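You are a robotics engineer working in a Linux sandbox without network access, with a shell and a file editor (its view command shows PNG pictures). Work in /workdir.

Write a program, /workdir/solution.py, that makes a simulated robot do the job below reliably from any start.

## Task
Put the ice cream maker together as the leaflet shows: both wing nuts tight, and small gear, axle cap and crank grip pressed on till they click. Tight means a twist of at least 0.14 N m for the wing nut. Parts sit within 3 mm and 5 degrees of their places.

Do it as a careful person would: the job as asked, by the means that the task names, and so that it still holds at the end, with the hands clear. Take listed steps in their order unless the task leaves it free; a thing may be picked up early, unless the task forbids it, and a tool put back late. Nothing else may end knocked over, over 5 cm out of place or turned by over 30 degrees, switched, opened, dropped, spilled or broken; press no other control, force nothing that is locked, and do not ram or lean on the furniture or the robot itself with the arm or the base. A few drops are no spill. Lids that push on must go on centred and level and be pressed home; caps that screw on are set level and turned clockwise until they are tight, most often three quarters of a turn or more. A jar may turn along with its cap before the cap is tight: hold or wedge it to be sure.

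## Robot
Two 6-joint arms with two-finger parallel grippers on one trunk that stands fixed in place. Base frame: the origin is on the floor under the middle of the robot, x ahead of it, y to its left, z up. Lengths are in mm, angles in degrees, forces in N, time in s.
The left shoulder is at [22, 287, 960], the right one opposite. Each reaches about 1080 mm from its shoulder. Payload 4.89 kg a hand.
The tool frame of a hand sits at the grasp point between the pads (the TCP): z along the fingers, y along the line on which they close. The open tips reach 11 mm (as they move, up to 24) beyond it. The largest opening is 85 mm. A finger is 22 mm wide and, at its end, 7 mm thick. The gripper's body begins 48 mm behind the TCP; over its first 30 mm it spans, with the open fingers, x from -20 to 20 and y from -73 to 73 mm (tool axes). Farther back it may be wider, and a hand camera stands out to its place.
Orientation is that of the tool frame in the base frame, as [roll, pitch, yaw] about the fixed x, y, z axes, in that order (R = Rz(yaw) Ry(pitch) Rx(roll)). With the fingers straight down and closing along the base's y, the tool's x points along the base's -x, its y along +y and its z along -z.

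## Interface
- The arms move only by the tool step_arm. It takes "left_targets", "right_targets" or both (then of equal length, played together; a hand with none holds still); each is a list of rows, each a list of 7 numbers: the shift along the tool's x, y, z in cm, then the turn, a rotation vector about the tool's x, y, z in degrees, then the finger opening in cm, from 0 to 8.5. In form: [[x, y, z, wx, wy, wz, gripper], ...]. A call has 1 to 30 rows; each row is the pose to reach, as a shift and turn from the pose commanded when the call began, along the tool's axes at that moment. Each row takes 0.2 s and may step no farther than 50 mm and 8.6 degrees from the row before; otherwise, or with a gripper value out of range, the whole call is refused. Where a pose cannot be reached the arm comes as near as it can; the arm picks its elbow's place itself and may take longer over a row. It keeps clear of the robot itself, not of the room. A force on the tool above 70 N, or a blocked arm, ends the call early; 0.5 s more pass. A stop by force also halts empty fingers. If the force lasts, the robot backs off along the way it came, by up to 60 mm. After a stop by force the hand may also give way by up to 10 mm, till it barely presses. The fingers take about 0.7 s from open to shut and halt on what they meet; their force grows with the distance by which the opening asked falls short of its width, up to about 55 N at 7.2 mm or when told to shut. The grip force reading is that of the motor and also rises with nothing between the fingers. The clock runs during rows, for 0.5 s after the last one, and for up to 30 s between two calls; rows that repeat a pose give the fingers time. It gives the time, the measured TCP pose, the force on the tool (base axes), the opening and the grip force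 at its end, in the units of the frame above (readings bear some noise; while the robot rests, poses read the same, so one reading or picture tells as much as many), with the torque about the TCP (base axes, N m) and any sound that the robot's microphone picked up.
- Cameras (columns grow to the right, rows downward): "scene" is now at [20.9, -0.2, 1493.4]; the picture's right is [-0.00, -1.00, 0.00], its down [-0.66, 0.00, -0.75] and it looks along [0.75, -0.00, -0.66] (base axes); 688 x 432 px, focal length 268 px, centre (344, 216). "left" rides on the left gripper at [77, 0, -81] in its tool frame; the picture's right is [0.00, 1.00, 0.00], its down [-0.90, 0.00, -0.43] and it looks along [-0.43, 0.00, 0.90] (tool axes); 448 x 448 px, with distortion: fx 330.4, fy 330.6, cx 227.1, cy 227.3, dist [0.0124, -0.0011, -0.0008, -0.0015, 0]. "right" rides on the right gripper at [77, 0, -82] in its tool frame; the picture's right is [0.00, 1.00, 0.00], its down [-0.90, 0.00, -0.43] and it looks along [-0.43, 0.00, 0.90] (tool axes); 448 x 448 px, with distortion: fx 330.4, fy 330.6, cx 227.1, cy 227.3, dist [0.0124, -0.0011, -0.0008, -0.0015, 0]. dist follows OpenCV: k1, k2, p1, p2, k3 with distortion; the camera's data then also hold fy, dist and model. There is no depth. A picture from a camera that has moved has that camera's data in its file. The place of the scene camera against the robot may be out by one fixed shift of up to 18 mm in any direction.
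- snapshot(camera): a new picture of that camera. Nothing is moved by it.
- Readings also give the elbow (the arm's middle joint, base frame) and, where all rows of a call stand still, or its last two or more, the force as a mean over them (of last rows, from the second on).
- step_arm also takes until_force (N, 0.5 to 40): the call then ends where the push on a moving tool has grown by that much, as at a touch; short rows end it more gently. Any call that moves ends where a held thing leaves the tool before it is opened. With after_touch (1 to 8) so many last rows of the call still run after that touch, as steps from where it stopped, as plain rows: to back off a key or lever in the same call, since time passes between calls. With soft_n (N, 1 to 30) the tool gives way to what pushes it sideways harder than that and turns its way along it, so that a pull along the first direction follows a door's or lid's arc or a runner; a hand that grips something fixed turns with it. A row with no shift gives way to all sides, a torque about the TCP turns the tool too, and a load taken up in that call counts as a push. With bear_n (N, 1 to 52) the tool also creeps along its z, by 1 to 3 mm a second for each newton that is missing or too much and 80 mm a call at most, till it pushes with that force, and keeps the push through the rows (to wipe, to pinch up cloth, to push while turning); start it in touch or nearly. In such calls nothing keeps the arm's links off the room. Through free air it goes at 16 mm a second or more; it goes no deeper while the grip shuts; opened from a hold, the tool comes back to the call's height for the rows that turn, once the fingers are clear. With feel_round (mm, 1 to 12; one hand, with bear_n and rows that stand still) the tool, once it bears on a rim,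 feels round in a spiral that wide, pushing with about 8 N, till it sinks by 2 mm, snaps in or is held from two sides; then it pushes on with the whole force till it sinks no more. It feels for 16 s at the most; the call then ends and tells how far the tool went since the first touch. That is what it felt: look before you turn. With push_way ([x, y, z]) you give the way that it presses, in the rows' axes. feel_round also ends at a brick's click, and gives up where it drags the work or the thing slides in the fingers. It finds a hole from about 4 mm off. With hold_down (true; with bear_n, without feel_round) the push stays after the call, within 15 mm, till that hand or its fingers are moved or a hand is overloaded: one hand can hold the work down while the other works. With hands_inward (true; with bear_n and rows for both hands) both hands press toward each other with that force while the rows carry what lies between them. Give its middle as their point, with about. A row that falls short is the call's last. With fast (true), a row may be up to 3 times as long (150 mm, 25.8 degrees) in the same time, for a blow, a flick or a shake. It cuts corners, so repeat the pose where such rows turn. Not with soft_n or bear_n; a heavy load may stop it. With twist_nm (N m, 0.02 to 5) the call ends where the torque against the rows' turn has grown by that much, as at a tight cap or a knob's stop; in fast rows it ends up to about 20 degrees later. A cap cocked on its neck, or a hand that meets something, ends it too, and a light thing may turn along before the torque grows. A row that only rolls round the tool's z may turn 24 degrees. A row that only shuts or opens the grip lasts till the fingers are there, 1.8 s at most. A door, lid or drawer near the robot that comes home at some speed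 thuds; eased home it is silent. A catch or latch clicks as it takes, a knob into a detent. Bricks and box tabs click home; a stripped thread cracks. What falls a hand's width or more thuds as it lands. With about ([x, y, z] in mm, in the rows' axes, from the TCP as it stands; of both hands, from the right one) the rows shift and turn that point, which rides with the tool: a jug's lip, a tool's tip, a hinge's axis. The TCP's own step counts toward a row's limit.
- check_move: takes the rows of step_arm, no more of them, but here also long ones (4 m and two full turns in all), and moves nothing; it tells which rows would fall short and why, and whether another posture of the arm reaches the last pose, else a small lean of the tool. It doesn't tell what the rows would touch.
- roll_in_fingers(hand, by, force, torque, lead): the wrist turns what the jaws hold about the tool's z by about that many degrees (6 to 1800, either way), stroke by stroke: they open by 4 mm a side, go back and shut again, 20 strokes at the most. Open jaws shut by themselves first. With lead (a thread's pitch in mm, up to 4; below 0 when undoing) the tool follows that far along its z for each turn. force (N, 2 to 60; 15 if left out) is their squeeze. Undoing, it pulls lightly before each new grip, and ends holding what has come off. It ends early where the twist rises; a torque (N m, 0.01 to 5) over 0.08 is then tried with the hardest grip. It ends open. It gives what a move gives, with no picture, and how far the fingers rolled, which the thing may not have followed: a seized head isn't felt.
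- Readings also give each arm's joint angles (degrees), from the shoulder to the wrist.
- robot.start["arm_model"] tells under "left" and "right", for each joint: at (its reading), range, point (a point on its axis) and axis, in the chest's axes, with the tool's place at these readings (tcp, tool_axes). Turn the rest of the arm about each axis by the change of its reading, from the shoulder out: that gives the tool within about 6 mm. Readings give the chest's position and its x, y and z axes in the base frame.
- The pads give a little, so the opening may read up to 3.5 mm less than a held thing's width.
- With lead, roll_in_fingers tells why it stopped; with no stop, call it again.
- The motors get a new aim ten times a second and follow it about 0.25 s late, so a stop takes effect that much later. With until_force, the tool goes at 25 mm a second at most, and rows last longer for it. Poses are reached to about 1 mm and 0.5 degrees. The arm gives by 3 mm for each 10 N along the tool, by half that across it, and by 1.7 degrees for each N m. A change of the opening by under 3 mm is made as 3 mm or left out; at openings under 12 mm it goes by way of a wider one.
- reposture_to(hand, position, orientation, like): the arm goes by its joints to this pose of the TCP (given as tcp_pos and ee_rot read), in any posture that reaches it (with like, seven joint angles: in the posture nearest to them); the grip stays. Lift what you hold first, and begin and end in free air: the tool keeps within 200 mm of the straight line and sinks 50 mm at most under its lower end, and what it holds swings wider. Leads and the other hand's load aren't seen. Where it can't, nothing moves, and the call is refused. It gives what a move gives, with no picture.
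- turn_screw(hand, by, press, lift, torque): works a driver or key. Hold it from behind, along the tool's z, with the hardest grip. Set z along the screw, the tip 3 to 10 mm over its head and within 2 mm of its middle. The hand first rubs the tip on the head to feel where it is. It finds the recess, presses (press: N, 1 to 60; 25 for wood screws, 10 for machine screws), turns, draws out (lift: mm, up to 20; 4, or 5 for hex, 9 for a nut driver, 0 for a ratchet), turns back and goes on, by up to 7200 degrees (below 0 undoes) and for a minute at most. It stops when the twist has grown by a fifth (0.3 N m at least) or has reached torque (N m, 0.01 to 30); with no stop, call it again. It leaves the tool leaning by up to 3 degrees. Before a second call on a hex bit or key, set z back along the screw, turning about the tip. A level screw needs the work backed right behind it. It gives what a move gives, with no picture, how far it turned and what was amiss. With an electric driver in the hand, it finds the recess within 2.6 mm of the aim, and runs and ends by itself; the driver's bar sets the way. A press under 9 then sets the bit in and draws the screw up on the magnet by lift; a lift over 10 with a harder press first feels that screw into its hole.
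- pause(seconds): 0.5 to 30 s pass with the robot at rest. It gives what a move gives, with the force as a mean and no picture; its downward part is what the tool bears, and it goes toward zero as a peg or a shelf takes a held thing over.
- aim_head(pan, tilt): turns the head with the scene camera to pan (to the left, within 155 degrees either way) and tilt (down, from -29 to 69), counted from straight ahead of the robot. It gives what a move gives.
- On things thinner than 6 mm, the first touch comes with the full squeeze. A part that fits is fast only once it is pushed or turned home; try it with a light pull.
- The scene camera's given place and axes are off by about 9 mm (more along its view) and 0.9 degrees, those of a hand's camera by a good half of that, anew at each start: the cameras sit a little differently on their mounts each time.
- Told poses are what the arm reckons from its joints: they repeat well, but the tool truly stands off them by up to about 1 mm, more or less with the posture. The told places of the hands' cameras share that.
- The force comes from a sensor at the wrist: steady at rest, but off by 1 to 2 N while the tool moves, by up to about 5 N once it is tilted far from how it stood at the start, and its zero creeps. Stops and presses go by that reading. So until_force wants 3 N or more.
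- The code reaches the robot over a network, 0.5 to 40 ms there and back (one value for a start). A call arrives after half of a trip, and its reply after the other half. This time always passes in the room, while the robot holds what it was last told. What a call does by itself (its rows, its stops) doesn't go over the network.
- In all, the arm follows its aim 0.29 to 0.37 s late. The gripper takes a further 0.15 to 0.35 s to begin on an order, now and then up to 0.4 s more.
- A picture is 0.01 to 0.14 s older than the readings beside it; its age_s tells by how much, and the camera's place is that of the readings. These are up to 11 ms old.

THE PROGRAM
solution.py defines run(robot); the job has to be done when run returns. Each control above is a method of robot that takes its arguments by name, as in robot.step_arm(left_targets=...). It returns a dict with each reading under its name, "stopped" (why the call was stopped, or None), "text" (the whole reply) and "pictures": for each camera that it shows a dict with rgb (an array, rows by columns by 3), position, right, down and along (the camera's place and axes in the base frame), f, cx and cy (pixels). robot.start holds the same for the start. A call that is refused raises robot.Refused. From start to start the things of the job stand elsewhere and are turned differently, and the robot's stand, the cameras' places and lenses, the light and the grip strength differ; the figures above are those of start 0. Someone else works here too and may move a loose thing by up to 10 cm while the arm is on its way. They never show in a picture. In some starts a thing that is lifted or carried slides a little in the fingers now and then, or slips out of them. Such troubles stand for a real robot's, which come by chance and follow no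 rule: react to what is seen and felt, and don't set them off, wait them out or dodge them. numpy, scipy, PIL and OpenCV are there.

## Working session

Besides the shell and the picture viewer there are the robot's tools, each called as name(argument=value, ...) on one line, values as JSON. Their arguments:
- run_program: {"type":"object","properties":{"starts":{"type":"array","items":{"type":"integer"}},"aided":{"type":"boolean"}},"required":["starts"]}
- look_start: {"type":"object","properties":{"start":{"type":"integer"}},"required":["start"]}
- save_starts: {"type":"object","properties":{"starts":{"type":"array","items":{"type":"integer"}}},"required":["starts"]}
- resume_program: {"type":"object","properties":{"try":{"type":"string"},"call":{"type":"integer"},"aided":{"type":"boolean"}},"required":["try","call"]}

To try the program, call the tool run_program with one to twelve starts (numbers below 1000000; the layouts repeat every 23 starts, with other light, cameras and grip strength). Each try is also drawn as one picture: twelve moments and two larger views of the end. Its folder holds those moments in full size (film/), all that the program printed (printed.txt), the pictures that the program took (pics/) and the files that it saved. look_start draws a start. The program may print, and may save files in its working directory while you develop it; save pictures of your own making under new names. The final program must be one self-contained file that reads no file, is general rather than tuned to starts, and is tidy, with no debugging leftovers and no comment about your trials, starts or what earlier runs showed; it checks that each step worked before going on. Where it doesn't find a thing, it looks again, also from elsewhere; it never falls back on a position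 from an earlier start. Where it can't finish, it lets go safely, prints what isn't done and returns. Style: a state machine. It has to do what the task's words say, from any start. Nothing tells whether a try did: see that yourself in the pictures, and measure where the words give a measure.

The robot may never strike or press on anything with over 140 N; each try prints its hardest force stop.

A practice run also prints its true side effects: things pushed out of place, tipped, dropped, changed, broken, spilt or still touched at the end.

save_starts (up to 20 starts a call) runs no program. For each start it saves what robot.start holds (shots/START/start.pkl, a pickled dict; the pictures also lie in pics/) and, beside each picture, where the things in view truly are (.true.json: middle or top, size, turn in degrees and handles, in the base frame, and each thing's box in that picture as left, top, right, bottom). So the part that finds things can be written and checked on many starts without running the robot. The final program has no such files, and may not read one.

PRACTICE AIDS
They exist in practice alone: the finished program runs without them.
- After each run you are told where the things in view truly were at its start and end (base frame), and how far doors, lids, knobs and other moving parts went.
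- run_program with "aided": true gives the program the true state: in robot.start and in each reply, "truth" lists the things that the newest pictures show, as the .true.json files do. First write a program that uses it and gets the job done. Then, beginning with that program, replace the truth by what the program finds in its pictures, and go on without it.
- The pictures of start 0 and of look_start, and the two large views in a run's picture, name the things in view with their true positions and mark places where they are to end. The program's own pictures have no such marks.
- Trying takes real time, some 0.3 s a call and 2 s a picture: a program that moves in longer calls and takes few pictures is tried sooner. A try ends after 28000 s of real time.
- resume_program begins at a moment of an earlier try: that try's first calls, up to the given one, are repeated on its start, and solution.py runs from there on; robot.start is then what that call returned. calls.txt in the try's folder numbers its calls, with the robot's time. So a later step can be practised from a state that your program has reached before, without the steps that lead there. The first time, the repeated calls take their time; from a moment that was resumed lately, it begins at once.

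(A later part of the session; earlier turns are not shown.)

```bash
cd /workdir; cat src/00_head.py src/05_dev.py src/25_parts.py src/55_arms.py src/80_handling.py src/98_stress.py src/99_dev.py
```

```text
"""Puts the ice cream maker together with two arms.

The hand cameras survey the table, calibrate themselves from these pictures and find the parts by
fitting models to their outlines. A state machine then takes the parts in the leaflet's order: it
looks closely, plans a grasp, stands the part up first where need be, lines it up by sight, feels it
into place, screws or presses it fast and checks the result. Lengths are in mm, angles in degrees.
"""
import itertools
from collections import namedtuple
from operator import itemgetter

import cv2
import numpy as np
from scipy.spatial.transform import Rotation

first = itemgetter(0)
LOG, NOTES, CALLS, TRUTH = [], [], [0, 0.0], {}  #DEV
def log(*a): LOG.append(' '.join(str(x.round(2) if isinstance(x, np.ndarray) else round(float(x), 2) if isinstance(x, float) else x) for x in a))  #DEV
def show(p): return '%s tilt %.1f yaw %.1f' % (p[:3, 3].round(1), tilt_of(p), heading(p[:3, 0]))  #DEV
def describe(t): return '%s tilt %.1f yaw %.1f roll %.0f' % (t.middle.round(1), tilt_of(t.pose), heading(t.pose[:3, 0]), np.degrees(np.arcsin(t.pose[2, 0])))  #DEV
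def note(tag, views, items): NOTES.append((len(LOG), tag, [(v.picture.get('n'), v.pose, v.tool, [(s.vertices.astype('f4'), s.faces.astype('i2'), p) for s, p in v.hand]) for v in views], [(s.vertices.astype('f4'), s.faces.astype('i2'), p) for s, p in items])); LOG[-1] += ' #%d' % (len(NOTES) - 1)  #DEV
def trace(a, r): h = 'left' if 'left_targets' in a else 'right'; LOG.append('    . %d [%s] %s n%d %s p%s F%s T%s w%s %s %s' % (CALLS[0], r['time'], h[0], len(a[h + '_targets']), {k: v for k, v in a.items() if 'targets' not in k} or '', r[h + '_tcp_pos'], r[h + '_wrist_force'], r[h + '_ft_torque'], r[h + '_width'], (r['stopped'] or '')[8:110], [l for l in r['text'].splitlines() if l.startswith('heard')] or ''))  #DEV
np.set_printoptions(suppress=True, linewidth=200)  #DEV
# ---------------------------------------------------------------- the kinds of parts

# Colours as logarithms against the mat's: middle and spread of red - green, blue - green and green.
COLOURS = {
    'mat': ((0.0, 0.0, -0.1), (0.04, 0.04, 0.3)),
    'white': ((0.16, 0.11, 0.05), (0.04, 0.05, 0.28)),
    'dark': ((0.22, 0.04, -1.0), (0.07, 0.09, 0.4)),
    'wood': ((0.34, -0.1, 0.05), (0.05, 0.09, 0.13)),
    'tan': ((0.41, -0.26, -0.15), (0.04, 0.1, 0.17)),
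    'yellow': ((0.28, -0.26, 0.08), (0.04, 0.13, 0.12)),
    'brass': ((0.33, -0.75, -0.35), (0.1, 0.28, 0.3)),
    'orange': ((0.9, -0.9, -1.1), (0.12, 0.4, 0.45)),
    'red': ((0.95, 0.08, -0.55), (0.3, 0.1, 0.5)),
    'teal': ((-0.45, 0.16, -0.1), (0.2, 0.06, 0.3)),
}

# A kind shows its colours best at level above the ground, and looks the same after a turn by period
# about its axis (0: after any turn). Its rests are the ways in which it can lie, as turns from standing;
# after a fall, it may also lie in one of its tumbles. A mark shows which way round it is.
Kind = namedtuple('Kind', 'name shape colours level period rests tumbles mark', defaults=((), None))
STANDING, UPSIDE_DOWN = np.eye(3), turn((1, 0, 0), 180)


def lying(tilt, roll=0):
    return turn((1, 0, 0), tilt) @ turn(UP, roll)


KINDS = {kind.name: kind for kind in [
    Kind('tub', TUB, ['orange'], 50, 180, [STANDING]),
    Kind('can', CAN, ['white', 'dark'], 78, 0, [STANDING], [lying(90)]),
    Kind('dasher', DASHER, ['white'], 40, 180, [STANDING], [lying(90, 90)]),
    Kind('cover', COVER, ['white'], 7, 0, [STANDING]),
    Kind('bridge', BRIDGE, ['teal'], 14, 360, [STANDING], mark=BRIDGE_MARK),
    Kind('wheel', WHEEL, ['red'], 8, 360, [STANDING], mark=WHEEL_MARK),
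    Kind('gear', GEAR, ['yellow', 'brass'], 8, 36, [STANDING], [lying(90)]),
    Kind('bush', BUSH, ['yellow', 'brass'], 12, 0, [STANDING, UPSIDE_DOWN, lying(70), lying(90)]),
    Kind('spacer', SPACER, ['dark'], 8, 0, [STANDING, lying(90)]),
    Kind('cap', CAP, ['white'], 11, 0, [STANDING, lying(90)], [UPSIDE_DOWN]),
    Kind('grip', GRIP, ['wood', 'tan'], 15, 0, [STANDING, lying(86)]),
    Kind('nut', NUT, ['yellow', 'brass'], 7, 180,
         [STANDING, lying(90), lying(90, 17), lying(90, -17), lying(121), lying(148)]),
]}

# The leaflet's steps. A part's seat is where its foot ends up in the tub's frame; before it is fastened
# it stands proud of that. On the way down it passes gates: each is the part that it has to be centred
# on, and the height at which they meet. A press fit takes a force of up to press.
Step = namedtuple('Step', 'title name seat gates proud press', defaults=(0, 0))
STEPS = [
    Step('cream can', 'can', (0, 0, 12), [('tub', 20)]),
    Step('dasher', 'dasher', (0, 0, 15), [('can', 90), ('can', 20)]),
    Step('can cover', 'cover', (0, 0, 84), [('dasher', 136), ('can', 90)]),
    Step('gear bridge', 'bridge', (0, 0, 108), [('tub', 130)]),
    Step('left wing nut', 'nut', (0, STUD_Y, 117), [('bridge', 130)], 6),
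    Step('right wing nut', 'nut', (0, -STUD_Y, 117), [('bridge', 130)], 6),
    Step('flanged bush', 'bush', (0, 0, 109.5), [('dasher', 136), ('bridge', 116.7)]),
    Step('wheel spacer', 'spacer', (AXLE_X, 0, 117), [('bridge', 147)]),
    Step('small gear', 'gear', (0, 0, 126), [('bridge', 136)], 1, 62),
    Step('crank wheel', 'wheel', (AXLE_X, 0, 126), [('bridge', 147), ('gear', 136)]),
    Step('axle cap', 'cap', (AXLE_X, 0, 137), [('bridge', 147)], 1, 54),
    Step('crank grip', 'grip', (AXLE_X + PIN_X, 0, 136), [('wheel', 156)], 3, 32),
]
# ---------------------------------------------------------------- the arms

UPPER_ARM, FOREARM, WRIST_SIDE, WRIST_LINK, HAND = 425.0, 392.0, 134.0, 100.0, 242.0
DOWNWARD = np.diag([-1.0, 1.0, -1.0])
WIDE_OPEN = 85.0
GIVE = np.array([0.15, 0.15, 0.3])  # mm for each N, along the tool's axes


def tool_axes(azimuth, lean):
    """Fingers that lean from straight down toward an azimuth, the camera behind them."""
    return turn(UP, azimuth) @ turn((0, 1, 0), -lean) @ DOWNWARD


def blend(start, end, share):
    spin = Rotation.from_rotvec(share * rotvec(start[:3, :3].T @ end[:3, :3]), degrees=True)
    return frame(start[:3, 3] + share * (end[:3, 3] - start[:3, 3]), start[:3, :3] @ spin.as_matrix())


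def gap(one, other):
    """The distance and the angle between two poses."""
    return (np.linalg.norm(one[:3, 3] - other[:3, 3]), np.linalg.norm(rotvec(one[:3, :3].T @ other[:3, :3])))


class Link:
    """The connection to the robot, with its newest readings and the sounds that it has heard."""

    def __init__(self, robot):
        self.robot, self.readings, self.sounds = robot, robot.start, []

    def step(self, **arguments):
        self.readings = self.listen(self.robot.step_arm(**arguments))
        trace(arguments, self.readings)  #DEV
        return self.readings['stopped']

    def snapshot(self, camera):
        return self.listen(self.robot.snapshot(camera=camera))['pictures'][camera]

    def listen(self, reply):
        self.sounds += [line for line in reply['text'].splitlines() if line.startswith('heard')]
        return reply

    def heard(self, sound):
        return any(sound in line for line in self.sounds)


class Arm:
    """One arm: its kinematics, its plain moves and its camera; aim is the pose last commanded."""

    def __init__(self, link, name):
        self.link, self.name = link, name
        start = link.robot.start
        self.base = np.add(start['chest position'], start['arm_model'][name]['point'][0])
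        self.side = np.sign(self.base[1])
        self.aim, self.opening = self.pose, min(self.width, WIDE_OPEN)
        self.mount = inverse(self.pose) @ told_pose(start['pictures'][name])
        self.correction = np.eye(4)

    def reading(self, key):
        return np.array(self.link.readings[f'{self.name}_{key}'], float)

    @property
    def pose(self):
        return frame(self.reading('tcp_pos'), Rotation.from_euler('xyz', self.reading('ee_rot'), True).as_matrix())

    @property
    def width(self):
        return float(self.reading('width'))

    def solve(self, poses):
        """Joint angles for tool poses (NaN out of reach), and the middles of the two wrist housings."""
        x, z, hub = poses[..., :3, 0], poses[..., :3, 2], poses[..., :3, 3] - HAND * poses[..., :3, 2] - self.base
        radius = np.maximum(np.hypot(hub[..., 0], hub[..., 1]), WRIST_SIDE)
        azimuth = np.arctan2(hub[..., 1], hub[..., 0]) + self.side * np.arcsin(WRIST_SIDE / radius)
        out = np.stack([np.cos(azimuth), np.sin(azimuth), 0 * azimuth], -1)
        across = np.cross(UP, out)
        link = unit(np.cross(z, across))
        wrist = hub - WRIST_LINK * link
        far, high = dot(wrist, out), wrist[..., 2]
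        bend = (far ** 2 + high ** 2 - UPPER_ARM ** 2 - FOREARM ** 2) / (2 * UPPER_ARM * FOREARM)
        elbow = np.arccos(np.where(abs(bend) <= 1, bend, np.nan))
        shoulder = np.arctan2(far, high) - np.arctan2(FOREARM * np.sin(elbow), UPPER_ARM + FOREARM * bend)
        angles = [-self.side * azimuth, shoulder, elbow,
                  shoulder + elbow + np.arctan2(link[..., 2], dot(link, out)),
                  np.pi / 2 + self.side * np.arcsin(np.clip(dot(z, across), -1, 1)),
                  self.side * np.arctan2(dot(np.cross(link, x), z), -dot(link, x))]
        housings = np.stack([wrist, wrist + self.side * WRIST_SIDE * across], -2) + self.base
        return np.degrees(np.stack(angles, -1)), housings

    def pose_at(self, angles):
        azimuth, shoulder, elbow, pitch, swivel, roll = np.radians(angles)
        out = np.array([np.cos(azimuth), -self.side * np.sin(azimuth), 0])
        across, rise = np.cross(UP, out), pitch - shoulder - elbow
        link = np.cos(rise) * out + np.sin(rise) * UP
        z = np.sin(swivel) * np.cross(across, link) - self.side * np.cos(swivel) * across
        x = self.side * np.sin(roll) * np.cross(z, link) - np.cos(roll) * link
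        place = (self.base - self.side * WRIST_SIDE * across + WRIST_LINK * link + HAND * z
                 + UPPER_ARM * (np.sin(shoulder) * out + np.cos(shoulder) * UP)
                 + FOREARM * (np.sin(shoulder + elbow) * out + np.cos(shoulder + elbow) * UP))
        return frame(place, np.c_[x, np.cross(z, x), z])

    def strain(self, poses):
        """How awkward poses are for the arm: 0 when easy, infinite when out of reach."""
        _, shoulder, elbow, pitch, swivel, roll = np.moveaxis(self.solve(poses)[0], -1, 0)
        fits = ((elbow > 13) & (elbow < 150) & (shoulder < 100) & (abs(pitch - 105) < 150)
                & (abs(swivel - 90) < 68) & (abs(roll) < 170))
        return np.where(fits, np.maximum(34 - elbow, 0) ** 2 / 300 + (roll / 250) ** 2, np.inf)

    def in_reach(self, pose):
        """A pose, drawn toward the shoulder as far as it takes to reach it."""
        inward = unit((self.base - pose[:3, 3]) * (1, 1, 0))
        poses = np.array([shifted(pose, inward * distance) for distance in range(0, 200, 3)])
        return poses[np.argmax(self.solve(poses)[0][:, 2] > 11)]

    def follow(self, poses, **options):
        """Runs through poses, a row each, and tells why it was stopped, if it was."""
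        while poses:
            count = 1
            while count < min(len(poses), 30) and gap(self.aim, poses[count])[1] < 135:
                count += 1
            steps = [inverse(self.aim) @ pose for pose in poses[:count]]
            stopped = self.rows([[*step[:3, 3], *rotvec(step[:3, :3])] for step in steps], **options)
            if stopped:
                return stopped
            poses = poses[count:]
        return None

    def rows(self, steps, **options):
        """Runs through shifts and turns from the present aim, along the tool's axes."""
        targets = np.c_[steps, np.full(len(steps), self.opening)] / (10, 10, 10, 1, 1, 1, 10)
        stopped = self.link.step(**{f'{self.name}_targets': targets.tolist()}, **options)
        reached = not stopped and 'out of reach' not in self.link.readings['text']
        self.aim = self.aim @ nudged(np.eye(4), steps[-1], np.zeros(3)) if reached else self.pose
        return stopped

    def line(self, start, end, pace=45.0):
        distance, angle = gap(start, end)
        count = int(max(distance / pace, angle / 7.8)) + 1
        return [blend(start, end, (k + 1) / count) for k in range(count)]

    def arc(self, start, end):
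        """The poses along the way by the joints; none where an end is out of reach."""
        first, last = self.solve(np.array([start, end]))[0]
        if np.isnan(first + last).any():
            return None
        fine = [self.pose_at(angles) for angles in np.linspace(first, last, 13)]
        effort = np.cumsum([0] + [max(np.divide(gap(a, b), (44, 7.4))) + 1e-6 for a, b in zip(fine, fine[1:])])
        shares = np.interp(np.linspace(0, effort[-1], int(effort[-1]) + 2), effort, np.linspace(0, 1, 13))
        return [self.pose_at(first + share * (last - first)) for share in shares[1:]]

    def move(self, pose, pace=45.0, rest=1, **options):
        return self.follow(self.line(self.aim, pose, pace) + [pose] * rest, **options)

    def shift(self, shift, pace, **options):
        return self.move(self.in_reach(shifted(self.aim, shift)), pace, **options)

    def settle(self, pose):
        """Corrects the last bit of a move; the arm goes in whole millimetres."""
        error = (pose - self.pose)[:3, 3]
        if abs(error).max() > 0.7:
            self.move(shifted(self.aim, error.round()))

    def creep(self, pose, pace, force):
        """Moves till the tool touches, and tells how far it stays short; an early touch is tried again."""
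        for limit in (force, force + 3):
            if not self.move(pose, pace, until_force=limit) or gap(self.pose, pose)[0] < 4:
                break
        return gap(self.pose, pose)[0]

    def peck(self, aside, lift, depth, force):
        """Lifts the tool, steps aside and lowers it till it touches, to a depth under its present place."""
        here = shifted(self.aim, UP * (self.pose - self.aim)[2, 3])
        raised, over, low = (shifted(here, shift) for shift in (UP * lift, aside + UP * lift, aside - UP * depth))
        way = self.line(self.aim, raised, 4) * bool(lift) + self.line(raised, over, 4) * bool(np.any(aside))
        return self.follow(way + self.line(over, low, 2.5) + [low], until_force=force)

    def bear(self, force):
        """Moves by as much as the arm gives when the force on the tool changes by so much."""
        return self.rows([[*(force @ self.pose[:3, :3]) * -GIVE, 0, 0, 0]] * 2)

    def roll(self, angle, pace, **options):
        """Sets the opening, then turns about the fingers' axis."""
        angles = np.linspace(0, angle, int(abs(angle) / pace) + 2)
        return self.rows([[0, 0, 0, 0, 0, roll] for roll in angles], **options)

    def grip(self, opening):
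        self.opening = float(np.clip(opening, 0, WIDE_OPEN))
        self.rows([np.zeros(6)] * 2)

    def photograph(self):
        picture = self.link.snapshot(self.name)
        picture['n'] = (CALLS[0], self.name, self.width)  #DEV
        return View(picture, told_pose(picture) @ self.correction, self.pose, [(fingers(self.width), self.pose)])

    def watching(self, spot, distance, azimuth, lean):
        """The tool pose from which the camera looks at a spot; lean is that of its line of sight."""
        camera = turn(UP, azimuth) @ turn((0, 1, 0), -lean) @ np.array([[0, 1, 0], [1, 0, 0], [0, 0, -1]])
        return frame(spot - distance * camera[:, 2], camera) @ inverse(self.mount)
# ---------------------------------------------------------------- moving among the things

# Views of half the board: the spot against the board's middle, the distance, the azimuth and the lean.
SURVEY = [(35, 10, 340, -15, 44), (75, 90, 370, -55, 28), (-85, 110, 350, -10, 15), (85, 260, 380, 5, 36),
          (-85, 290, 360, 45, 18), (55, 400, 360, -40, 25), (-55, 410, 350, -5, 12)]
LIFTS = (0, 20, 40, 65, 90, 120, 150, 190, 240)


class Trouble(Exception):
    """Something did not go as planned; onward is the state to go on with, if that is not the usual one."""

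    def __init__(self, message, onward=None):
        super().__init__(message)
        self.onward = onward


class Crew:
    """Both arms at the table: they travel clear of things and of each other, and find places to look from."""

    def __init__(self, robot):
        self.link = Link(robot)
        self.arms = [Arm(self.link, name) for name in ('left', 'right')]
        self.scene = None

    def space(self, *but):
        return Space(self.scene.relief(*but), self.scene.board, self.scene.leaflet)

    def airspace(self):
        """The room for free travel; while something is missing, it may stand anywhere."""
        relief = self.scene.relief()
        if missing := self.scene.missing():
            height = max(np.ptp(thing.shape.vertices[:, 2]) for thing in missing) + 5
            relief = relief.with_points(apply(self.scene.board, lattice((200, 470, 0), CELL) + UP * height))
        return Space(relief, self.scene.board, self.scene.leaflet)

    def route(self, arm, goal, opening):
        """The lowest clear way to a goal: straight up, over by the joints, straight down."""
        space, start = self.airspace(), arm.aim
        loads = [apply(thing.held, thing.shape.skin(200)) for thing in self.scene.things if thing.held is not None]
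        hand = [part(width) for part in (finger_points, body_points) for width in (arm.width, opening)]
        points, ends = np.vstack(hand + loads), []
        for pose in (start, goal):
            raised = np.array([arm.in_reach(shifted(pose, UP * lift)) for lift in LIFTS])
            clear = np.flatnonzero(space.passable(arm, raised, points))
            ends.append([(LIFTS[k], raised[1:k + 1], raised[k]) for k in clear])
        for (_, up, high), (_, down, over) in sorted(itertools.product(*ends), key=lambda two: two[0][0] + two[1][0]):
            arc = arm.arc(high, over)
            if arc and space.passable(arm, np.array(arc), points).all():
                rise, fall = ([pose for a, b in zip(way, way[1:]) for pose in arm.line(a, b)]
                              for way in ([start, *up], [*down[::-1], goal]))
                return rise, arc, fall
        raise Trouble('there is no clear way')

    def travel(self, arm, goal, opening=None):
        """Takes a hand to a pose, and changes its opening on the way; the other hand makes room."""
        self.park(*[other for other in self.arms if other is not arm])
        self.go(arm, goal, opening)

    def go(self, arm, goal, opening):
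        rise, arc, fall = self.route(arm, goal, arm.width if opening is None else opening)
        stopped = arm.follow(rise)
        arm.opening = arm.opening if opening is None else opening
        stopped = stopped or arm.follow(arc + arc[-1:] * bool(fall) + fall + [goal] * 2)
        if stopped and 'left the tool' in stopped:
            raise Trouble('the part has slipped out of the hand')
        if stopped or gap(arm.pose, goal)[0] > 12:
            raise Trouble('the move was cut short')
        if max(gap(arm.pose, goal)) > 2:
            arm.aim = arm.pose

    def park(self, *arms):
        for arm in arms:
            place = frame((560, 420 * arm.side, 1030), DOWNWARD)
            if gap(arm.pose, place)[0] > 40:
                self.go(arm, place, None)

    def survey(self, arm, shift):
        """Pictures of an arm's half of the board."""
        views = []
        for x, y, distance, azimuth, lean in SURVEY:
            spot = self.scene.board[:3, 3] + (x + shift, arm.side * (y + shift), 0)
            self.travel(arm, arm.in_reach(arm.watching(spot, distance, arm.side * (azimuth + shift), lean)), WIDE_OPEN)
            views.append(arm.photograph())
        return views

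    def views_of(self, spot, radius, count, *but, arm=None, best_lean=34):
        """Pictures of a spot from several sides, as near as a thing of that radius allows."""
        arm = arm or min(self.arms, key=lambda arm: np.linalg.norm(arm.base - spot))
        choices = np.array(list(itertools.product((0, 35, 80, 150), range(-120, 121, 20), (10, 22, 34, 46, 58))))
        tools = np.array([arm.watching(spot, 175 + 1.3 * radius + more, heading(spot - arm.base) + azimuth, lean)
                          for more, azimuth, lean in choices])
        eyes = (tools @ arm.mount)[:, :3, 3]
        points = np.vstack([finger_points(WIDE_OPEN), body_points(WIDE_OPEN)])
        shown = self.space(*but).shown(spot + lattice((1, 1, 0), 1) * min(0.6 * radius, 20), eyes)
        prices = arm.strain(tools) + choices[:, 0] / 70 + abs(choices[:, 2] - best_lean) / 30 + 4 * (1 - shown)
        prices[~self.airspace().passable(arm, tools, points)] = np.inf
        views = []
        while len(views) < count and np.isfinite(prices.min()):
            best = np.argmin(prices + abs(arm.solve(tools)[0][:, 5] - arm.solve(arm.pose)[0][5]) / 150)
            self.travel(arm, tools[best], WIDE_OPEN)
            views.append(arm.photograph())
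            apart = np.degrees(np.arccos(np.clip(unit(eyes - spot) @ unit(eyes[best] - spot), -1, 1)))
            prices += 4 * np.maximum(1 - apart / 42, 0)
        return views
MOST_SETBACKS = 24  #DEV
_go, _rng = Crew.go, []  #DEV
def go(self, arm, goal, opening):  #DEV
    if not _rng: _rng.append(np.random.default_rng(int(abs(self.scene.board[:2, 3]).sum() * 1000)))  #DEV
    load = [t for t in self.scene.things if t.held is not None]  #DEV
    if load and gap(arm.aim, goal)[0] > 60 and _rng[0].random() < 0.33:  #DEV
        way = sum(self.route(arm, goal, arm.width), []) + [goal]; k = _rng[0].integers(1, len(way) + 1)  #DEV
        arm.follow(way[:k]); arm.grip(arm.width + 12); arm.grip(0); log('INJECT', load[0].kind.name, k, len(way), (arm.pose @ load[0].held - self.scene.tub.pose)[:3, 3])  #DEV
        raise Trouble('test drop')  #DEV
    _go(self, arm, goal, opening)  #DEV
Crew.go = go  #DEV
def truth(thing): LOG.append('    truth ' + '; '.join('%s %s yaw %s tilt %s z %s' % (t['name'], t['centre'], t['yaw'], t['tilt'], t['foot_top_z']) for t in TRUTH.get('now') or [] if t['name'].endswith((thing.kind.name, 'tub'))))  #DEV
class Counted:  #DEV
    def __init__(s, r): s.r, s.start, s.Refused = r, r.start, r.Refused  #DEV
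    def __getattr__(s, k):  #DEV
        def call(**a):  #DEV
            o = getattr(s.r, k)(**a); CALLS[0] += 1  #DEV
            if k == 'snapshot': TRUTH['now'] = o.get('truth')  #DEV
            return o  #DEV
        return call  #DEV
def run(robot):  #DEV
    import pickle, traceback, time  #DEV
    job = Assembly(Counted(robot)); t0 = time.process_time()  #DEV
    try: job.run()  #DEV
    except Exception: LOG.append(traceback.format_exc()); print(LOG[-1][-600:])  #DEV
    open('log.txt', 'w').write('\n'.join(LOG)); pickle.dump(NOTES, open('notes.pkl', 'wb'))  #DEV
```

```bash
cd /workdir; cat src/60_space.py src/70_planning.py
```

```text
# ---------------------------------------------------------------- room for the hands

SPARE, READY, HOUSING = 11.0, 60.0, 64.0


def backed(tools, distance):
    """Tool poses drawn back along the fingers."""
    return tools @ frame((0, 0, -distance))


def finger_points(opening, length=33):
    tip = fingertip(opening)
    return np.array([(x, side * (opening / 2 + y), tip - back) for back in range(0, length, 8) for side in (-1, 1)
                     for x in np.linspace(-11, 11, 5) for y in np.linspace(0, 13 if back else 7, 3)])


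def body_points(opening):
    """Points on the linkage, the body and the camera of a hand."""
    links = [(x, side * y, z) for z in range(-20, -81, -15) for side in (-1, 1) for x in (-20, 0, 20)
             for y in np.linspace(opening / 2 * (z > -48),
                                  np.interp(z, (-65, -20), (62 + 0.13 * opening, opening / 2 + 25)), 4)]
    barrel = [(x, y, z) for z in range(-85, -250, -22) for x, y in circle(39, 12)]
    return np.vstack([links, barrel, lattice((30, 15, 15), 15) + (68, 0, -98)])


def clearance(relief, tools, points):
    """How high points that ride with the tool stay over a relief, for each of many tool poses."""
    gaps = [np.zeros(0)]
    for start in range(0, len(tools), 1000):
        some = tools[start:start + 1000]
        cloud = points @ some[:, :3, :3].transpose(0, 2, 1) + some[:, None, :3, 3]
        gaps.append((cloud[..., 2] - relief.under(cloud)).min(axis=1))
    return np.concatenate(gaps)


class Space:
    """The room that a relief leaves to the hands; the leaflet and all far from the board count as walls."""

    def __init__(self, relief, board, leaflet):
        cells = np.moveaxis(np.indices((*relief.heights.shape, 1))[..., 0], 0, -1)
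        points = CELL * cells + (*relief.corner, 0)
        (x, y, _), (behind, aside, _) = (np.moveaxis(apply(inverse(pose), points), -1, 0) for pose in (board, leaflet))
        walls = np.max([2.5 * (x - 340), 50 * (abs(y) > 500), (1.8 * behind + 10) * (abs(aside) < 215)], axis=0)
        walls = np.minimum(walls, 280) - BOARD_HEIGHT
        self.board = board
        self.relief = Relief(relief.corner, np.maximum(relief.heights, np.float32(board[2, 3] + walls)))
        self.tight, self.near, self.wide, self.roomy, self.far = map(self.relief.grown, (2, 6, 10, 22, 56))
        bare = (abs(self.relief.heights - board[2, 3]) < 1).astype(np.uint8)
        self.room = Relief(relief.corner, CELL * cv2.distanceTransform(bare, cv2.DIST_L2, 5))

    def wrist_gap(self, arm, tools):
        housings = np.nan_to_num(arm.solve(tools)[1])
        return (housings[..., 2] - self.far.under(housings)).min(axis=-1) - HOUSING

    def strain(self, arm, tools, lift):
        """The price for an arm of reaching tool poses from behind, and of rising from them."""
        poses = np.array([tools, backed(tools, READY), tools + (frame(UP * lift) - np.eye(4))])
        return np.where(self.wrist_gap(arm, tools) > 0, arm.strain(poses).max(axis=0), np.inf)

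    def crowding(self, tools, width, sink):
        """The price of how near a hand comes to things about tool poses; fingers may touch down sink too early."""
        fingers, body = finger_points(width + SPARE), body_points(width + SPARE)
        gaps = clearance(self.tight, tools, np.vstack([fingers, finger_points(width, 1)]))
        prices = 0.4 * np.clip(1 - gaps / 2, 0, 1) + 3 * np.maximum(1 - gaps, 0) / sink
        prices[gaps <= 1 - sink] = np.inf
        checks = [(self.wide, body, 0, 3, 12), (self.near, fingers, 0, -999, 1), (self.near, fingers, READY / 2, 1, 5),
                  (self.near, fingers, READY, 1, 5), (self.wide, body, READY, 4, 12)]
        for relief, points, back, least, ample in checks:
            alive = np.isfinite(prices)
            gaps = clearance(relief, backed(tools[alive], back), points)
            prices[alive] += np.where(gaps > least, 0.4 * np.clip(1 - gaps / ample, 0, 1), np.inf)
        return prices

    def passable(self, arm, tools, points):
        """Which tool poses leave enough room for free travel."""
        return (clearance(self.roomy, tools, points) > 14) & (self.wrist_gap(arm, tools) > 5)

    def shown(self, spots, eyes):
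        """For each eye, the share of the spots that it can see."""
        rays = unit(eyes[:, None] - spots)[:, :, None] * np.arange(14, 220, 3)[:, None] + spots[:, None]
        return np.all(rays[..., 2] > self.relief.under(rays), axis=2).mean(axis=1)

    def free_spots(self, count):
        """Spots on the mat with room around them, well apart."""
        spots = apply(self.board, lattice((150, 420, 0), 6))
        score, chosen = np.minimum(self.room.under(spots), 85) - abs(spots[:, 1]) / 30, []
        for _ in range(count):
            chosen.append(spots[np.argmax(score)])
            score[np.linalg.norm(spots - chosen[-1], axis=1) < 110] = -np.inf
        return chosen
# ---------------------------------------------------------------- planning grasps

DETOUR, HOVER = 3.0, 138.0

# Tool poses in a part's frame that meet the same width; only exact ones serve to build the part in.
Grasps = namedtuple('Grasps', 'poses prices width exact')
# One carrying of a part from a start: to a landing on the mat, or without one into the machine.
Hop = namedtuple('Hop', 'price arm start grasp width landing')


def pinches(spot, width, depths, most_lean=56, azimuths=(0,), asides=(-7, -4, 0, 4, 7), floor=-99, price=0, exact=True):
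    """Grasps that have a spot of a part so deep behind the fingers' ends, and keep these over a floor."""
    poses, prices, tip = [], [], fingertip(width)
    for azimuth, lean in itertools.product(azimuths, range(-most_lean, most_lean + 1, 8)):
        axes = tool_axes(azimuth, lean)
        for depth, aside in itertools.product(depths, asides):
            pose = frame(spot - axes @ (aside, 0, tip - depth), axes)
            if apply(pose, [(-11, 0, tip), (11, 0, tip)])[:, 2].min() > floor:
                poses.append(pose)
                prices.append(price + 3 / depth + (aside / 9) ** 2)
    return Grasps(np.array(poses), np.array(prices), width, exact)


def wing_pinches():
    """Grasps on the two edges of one wing of a lying nut."""
    across, _, along = turn((0, 1, 0), 25).T
    poses, prices = [], []
    for side, pitch, depth, flip in itertools.product((-1, 1), range(-8, 33, 8), (3, 4.5), (0, 180)):
        axes = np.c_[along, side * across, (0, side, 0)] @ turn((0, 1, 0), pitch)
        poses.append(frame(12.5 * along + 5.3 * across - axes @ (-11, 0, fingertip(9) - depth), axes @ turn(UP, flip)))
        prices.append(3 / depth + abs(pitch) / 20)
    return Grasps(np.array(poses), np.array(prices), 9.2, False)


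def closings(points):
    """Where level jaws would hold points given in their axes: the tool's places, the widths and the prices."""
    x, y, z = points.T
    sideways, ahead = (a.reshape(-1, 1) for a in np.meshgrid(np.linspace(x.min() - 5, x.max() + 5, 13),
                                                             z.min() + np.linspace(3, min(np.ptp(z), 38), 8)))
    inner, outer = ((abs(x - sideways) < 11 + margin) & (z < ahead + margin) for margin in (-1.5, 1.5))

    def ends(covered, values):
        return np.array([np.where(covered, sign * values, -99).max(axis=1) for sign in (1, -1)])

    both = ends(outer, y)
    widths = both.sum(axis=0)
    twist = np.max([widths - ends(outer, y + 0.06 * lever).sum(axis=0) for lever in (x, -x, z, -z)], axis=0) / 0.06
    good = ((both - ends(inner, y)).max(axis=0) < 0.7) & (widths > 5) & (widths < 70) & (twist < 0.22 * widths)
    places = np.c_[sideways, (both[0] - both[1]) / 2, ahead[:, 0] - fingertip(widths)][good]
    return places, widths[good], 3 + abs(places[:, 0]) / 15 + 5 * np.maximum(twist, 0)[good] / widths[good]


def improvised(space, arms, shape, pose):
    """Rough grasps that suit a part just as it lies."""
    skin = apply(pose, shape.skin(int(45 * shape.radius)))
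    middle, found = skin.mean(axis=0), []
    for azimuth, lean, skew in itertools.product(range(0, 180, 10), range(-48, 49, 12), (-12, 0, 12)):
        axes = tool_axes(azimuth, lean) @ turn((1, 0, 0), skew)
        for place, width, price in zip(*closings((skin - middle) @ axes)):
            found += [(frame(middle + axes @ place, axes * flip), price, 2 * np.ceil(width / 2))
                      for flip in ((1, 1, 1), (-1, -1, 1))]
    for width in sorted({width for _, _, width in found}):
        tools, prices = map(np.array, zip(*[(tool, price) for tool, price, met in found if met == width]))
        totals = prices + tool_prices(space, arms, tools, width, 'take').min(axis=0)
        best = np.argsort(totals)[:min(25, np.isfinite(totals).sum())]
        if len(best):
            yield Grasps(inverse(pose) @ tools[best], prices[best], width, False)


ROUND = range(0, 360, 15)
GRASPS = {
    'can': [pinches((0, 40.5, 78), 4.5, (12, 16), 32, asides=(0,), floor=0),
            pinches((0, 40.5, 78), 4.5, (10,), asides=(0,), price=3, exact=False)],
    'dasher': [pinches((0, 0, 110), 9.6, (7,), 48, ROUND[:12], (0,)),
               pinches((0, 0, 106), 9.6, (2, 3, 4), 72, price=2)],
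    'cover': [pinches((0, 0, 17.5), 23.6, (2, 3, 4.5), floor=12)],
    'bridge': [pinches((AXLE_X, 0, 27), 9.4, (8,), 48, ROUND, (0,), 10.5),
               *[pinches((0, y, 4.5), 28, (3, 5), 24, (-90, 90), price=0.5) for y in (-40, 40)]],
    'nut': [pinches((0, 0, 5), 14, (2, 3, 4), 32), wing_pinches(),
            pinches((0, 0, 14), 2.7, (2.5, 4), 16, floor=9.2, price=1),
            pinches((0, 0, 12.2), 33, (2, 3), 176, (90,), (-5, 0, 5), price=4, exact=False)],
    'bush': [pinches((0, 0, 12.5), 24, (2, 3, 4.5, 7), 176)],
    'spacer': [pinches((0, 0, 5), 24, (2, 3, 4), 120)],
    'gear': [pinches((0, 0, 5.5), 34.3, (2, 3, 4)), pinches((0, 0, 5), 35.5, (4,), 64, (90,), price=3, exact=False)],
    'wheel': [pinches((PIN_X, 0, 23), 7.8, (5, 8), 48, ROUND, (0,), 11.5)],
    'cap': [pinches((0, 0, 7.5), 18.2, (2, 3, 4.5, 6), 176)],
    'grip': [pinches((0, 0, 27), 22.6, (5, 8), 176)],
}

# How a part may be let go on the mat, and how it then rests.
SET_DOWNS = {
    **{name: [(STANDING, STANDING)] for name in GRASPS},
    **{name: [(STANDING, STANDING), (KINDS[name].rests[-1],) * 2] for name in ('bush', 'cap', 'grip')},
    'dasher': [(lying(90, 90), lying(90, 90))],
    'nut': [(STANDING, STANDING), (lying(24), STANDING), (lying(88), lying(90))],
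}


def alike(pose, period):
    """The poses that differ from a pose by a turn about its axis; a round part's first has its x level."""
    start = 0 if period else heading(pose[2, :2]) + 90
    return np.array([pose @ frame(rotation=turn(UP, start + angle)) for angle in range(0, 360, period or 15)])


def posture_price(tools, building):
    """Upright hands with level jaws are best; for building in, the camera should look straight down."""
    lean, skew = np.degrees(np.arccos(np.clip(-tools[:, 2, 2], -1, 1))), tools[:, 2, 1]
    sight = unit(tools[:, :3, :3] @ (-77, 0, 105))[:, 2]
    return np.where(lean < 72, (lean / 60) ** 2 + 6 * skew ** 2 + building * 1.5 * (1 - sight ** 2), np.inf)


def tool_prices(space, arms, tools, width, purpose, lift=READY):
    """For each arm the prices of tool poses that are to take a part, to leave it or to build it in."""
    prices = np.tile(posture_price(tools, purpose == 'build'), (len(arms), 1))
    alive = np.isfinite(prices[0])
    prices[:, alive] += [space.strain(arm, tools[alive], lift) for arm in arms]
    alive = np.isfinite(prices).any(axis=0)
    prices[:, alive] += space.crowding(tools[alive], width, 9 if purpose == 'leave' else 1.5)
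    return prices


def grasp_prices(space, arms, families, poses, purpose, lift=READY):
    """For each arm, each of a part's alike poses and each grasp, the price of holding the part so."""
    tables = []
    for family in families:
        tools = (poses[:, None] @ family.poses).reshape(-1, 4, 4)
        prices = tool_prices(space, arms, tools, family.width, purpose, lift).reshape(len(arms), len(poses), -1)
        tables.append(prices + family.prices / 2 + (np.inf if purpose == 'build' and not family.exact else 0))
    return np.concatenate(tables, axis=2)


def landings(space, kind, rotation):
    """The ways to set a part down on the mat, each as its pose when let go and its pose at rest."""
    ways = SET_DOWNS[kind.name]
    rest = min(kind.rests, key=lambda rest: angle_between(rest[2], rotation[2]))
    if kind.name != 'dasher' and min(abs(let_go[2, 2] - rotation[2, 2]) for let_go, _ in ways) > 0.2:
        level = turn(UP, -heading(rotation[:, 0])) @ rotation
        ways = [*ways, (level, swing(level @ rest[2], UP) @ level)]
    for spot, (let_go, rest) in itertools.product(space.free_spots(5), ways):
        for yawed in headings(kind, let_go, 30):
            way = [resting(kind.shape, turn_, spot, space.board[2, 3]) for turn_ in (yawed, yawed @ let_go.T @ rest)]
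            if space.room.under(apply(way[0], kind.shape.skin(150))).min() > 8:
                yield way


def cheapest_hop(space, arms, thing, families, ways, goals, lift):
    """The first hop of the cheapest chain of hops over the given landings into the machine."""
    def prices(pose, purpose):
        return grasp_prices(space, arms, families, alike(pose, thing.kind.period), purpose)

    starts, take = alike(thing.pose, thing.kind.period), prices(thing.pose, 'take')
    poses = np.concatenate([family.poses for family in families])
    for failed in thing.failed_grasps:
        take += 2 * (abs((starts[:, None] @ poses - failed) / (0.2, 0.2, 0.2, 6)).max(axis=(2, 3)) < 1)
    ends = grasp_prices(space, arms, families, goals, 'build', lift).min(axis=1)[None]
    if ways:
        leave, retake = (np.array([prices(way[k], purpose).min(axis=1) for way in ways])
                         for k, purpose in enumerate(('leave', 'take')))
        for _ in range(3):
            onward = (retake + ends.min(axis=0)).min(axis=(1, 2), keepdims=True)
            ends = np.concatenate([ends[:1], leave + DETOUR + onward])
    totals = take.min(axis=1) + ends
    end, arm, grasp = np.unravel_index(np.argmin(totals), totals.shape)
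    start = starts[np.argmin(take[arm, :, grasp])]
    width = [family.width for family in families for _ in family.prices][grasp]
    return Hop(totals.min(), arms[arm], start, poses[grasp], width, ways[end - 1] if end else None)


def plan_hop(space, arms, thing, goals, lift):
    """How to carry a loose part next: straight in if that is easy, else by way of the mat."""
    families = GRASPS[thing.kind.name]
    hop = cheapest_hop(space, arms, thing, families, [], goals, lift)
    if hop.price > DETOUR + 2.5:
        ways = list(landings(space, thing.kind, thing.pose[:3, :3]))
        hop = cheapest_hop(space, arms, thing, families, ways, goals, lift)
        if hop.price > 5 * DETOUR:
            rough = improvised(space, arms, thing.shape, alike(thing.pose, thing.kind.period)[0])
            hop = cheapest_hop(space, arms, thing, [*families, *rough], ways, goals, lift)
    return hop
```

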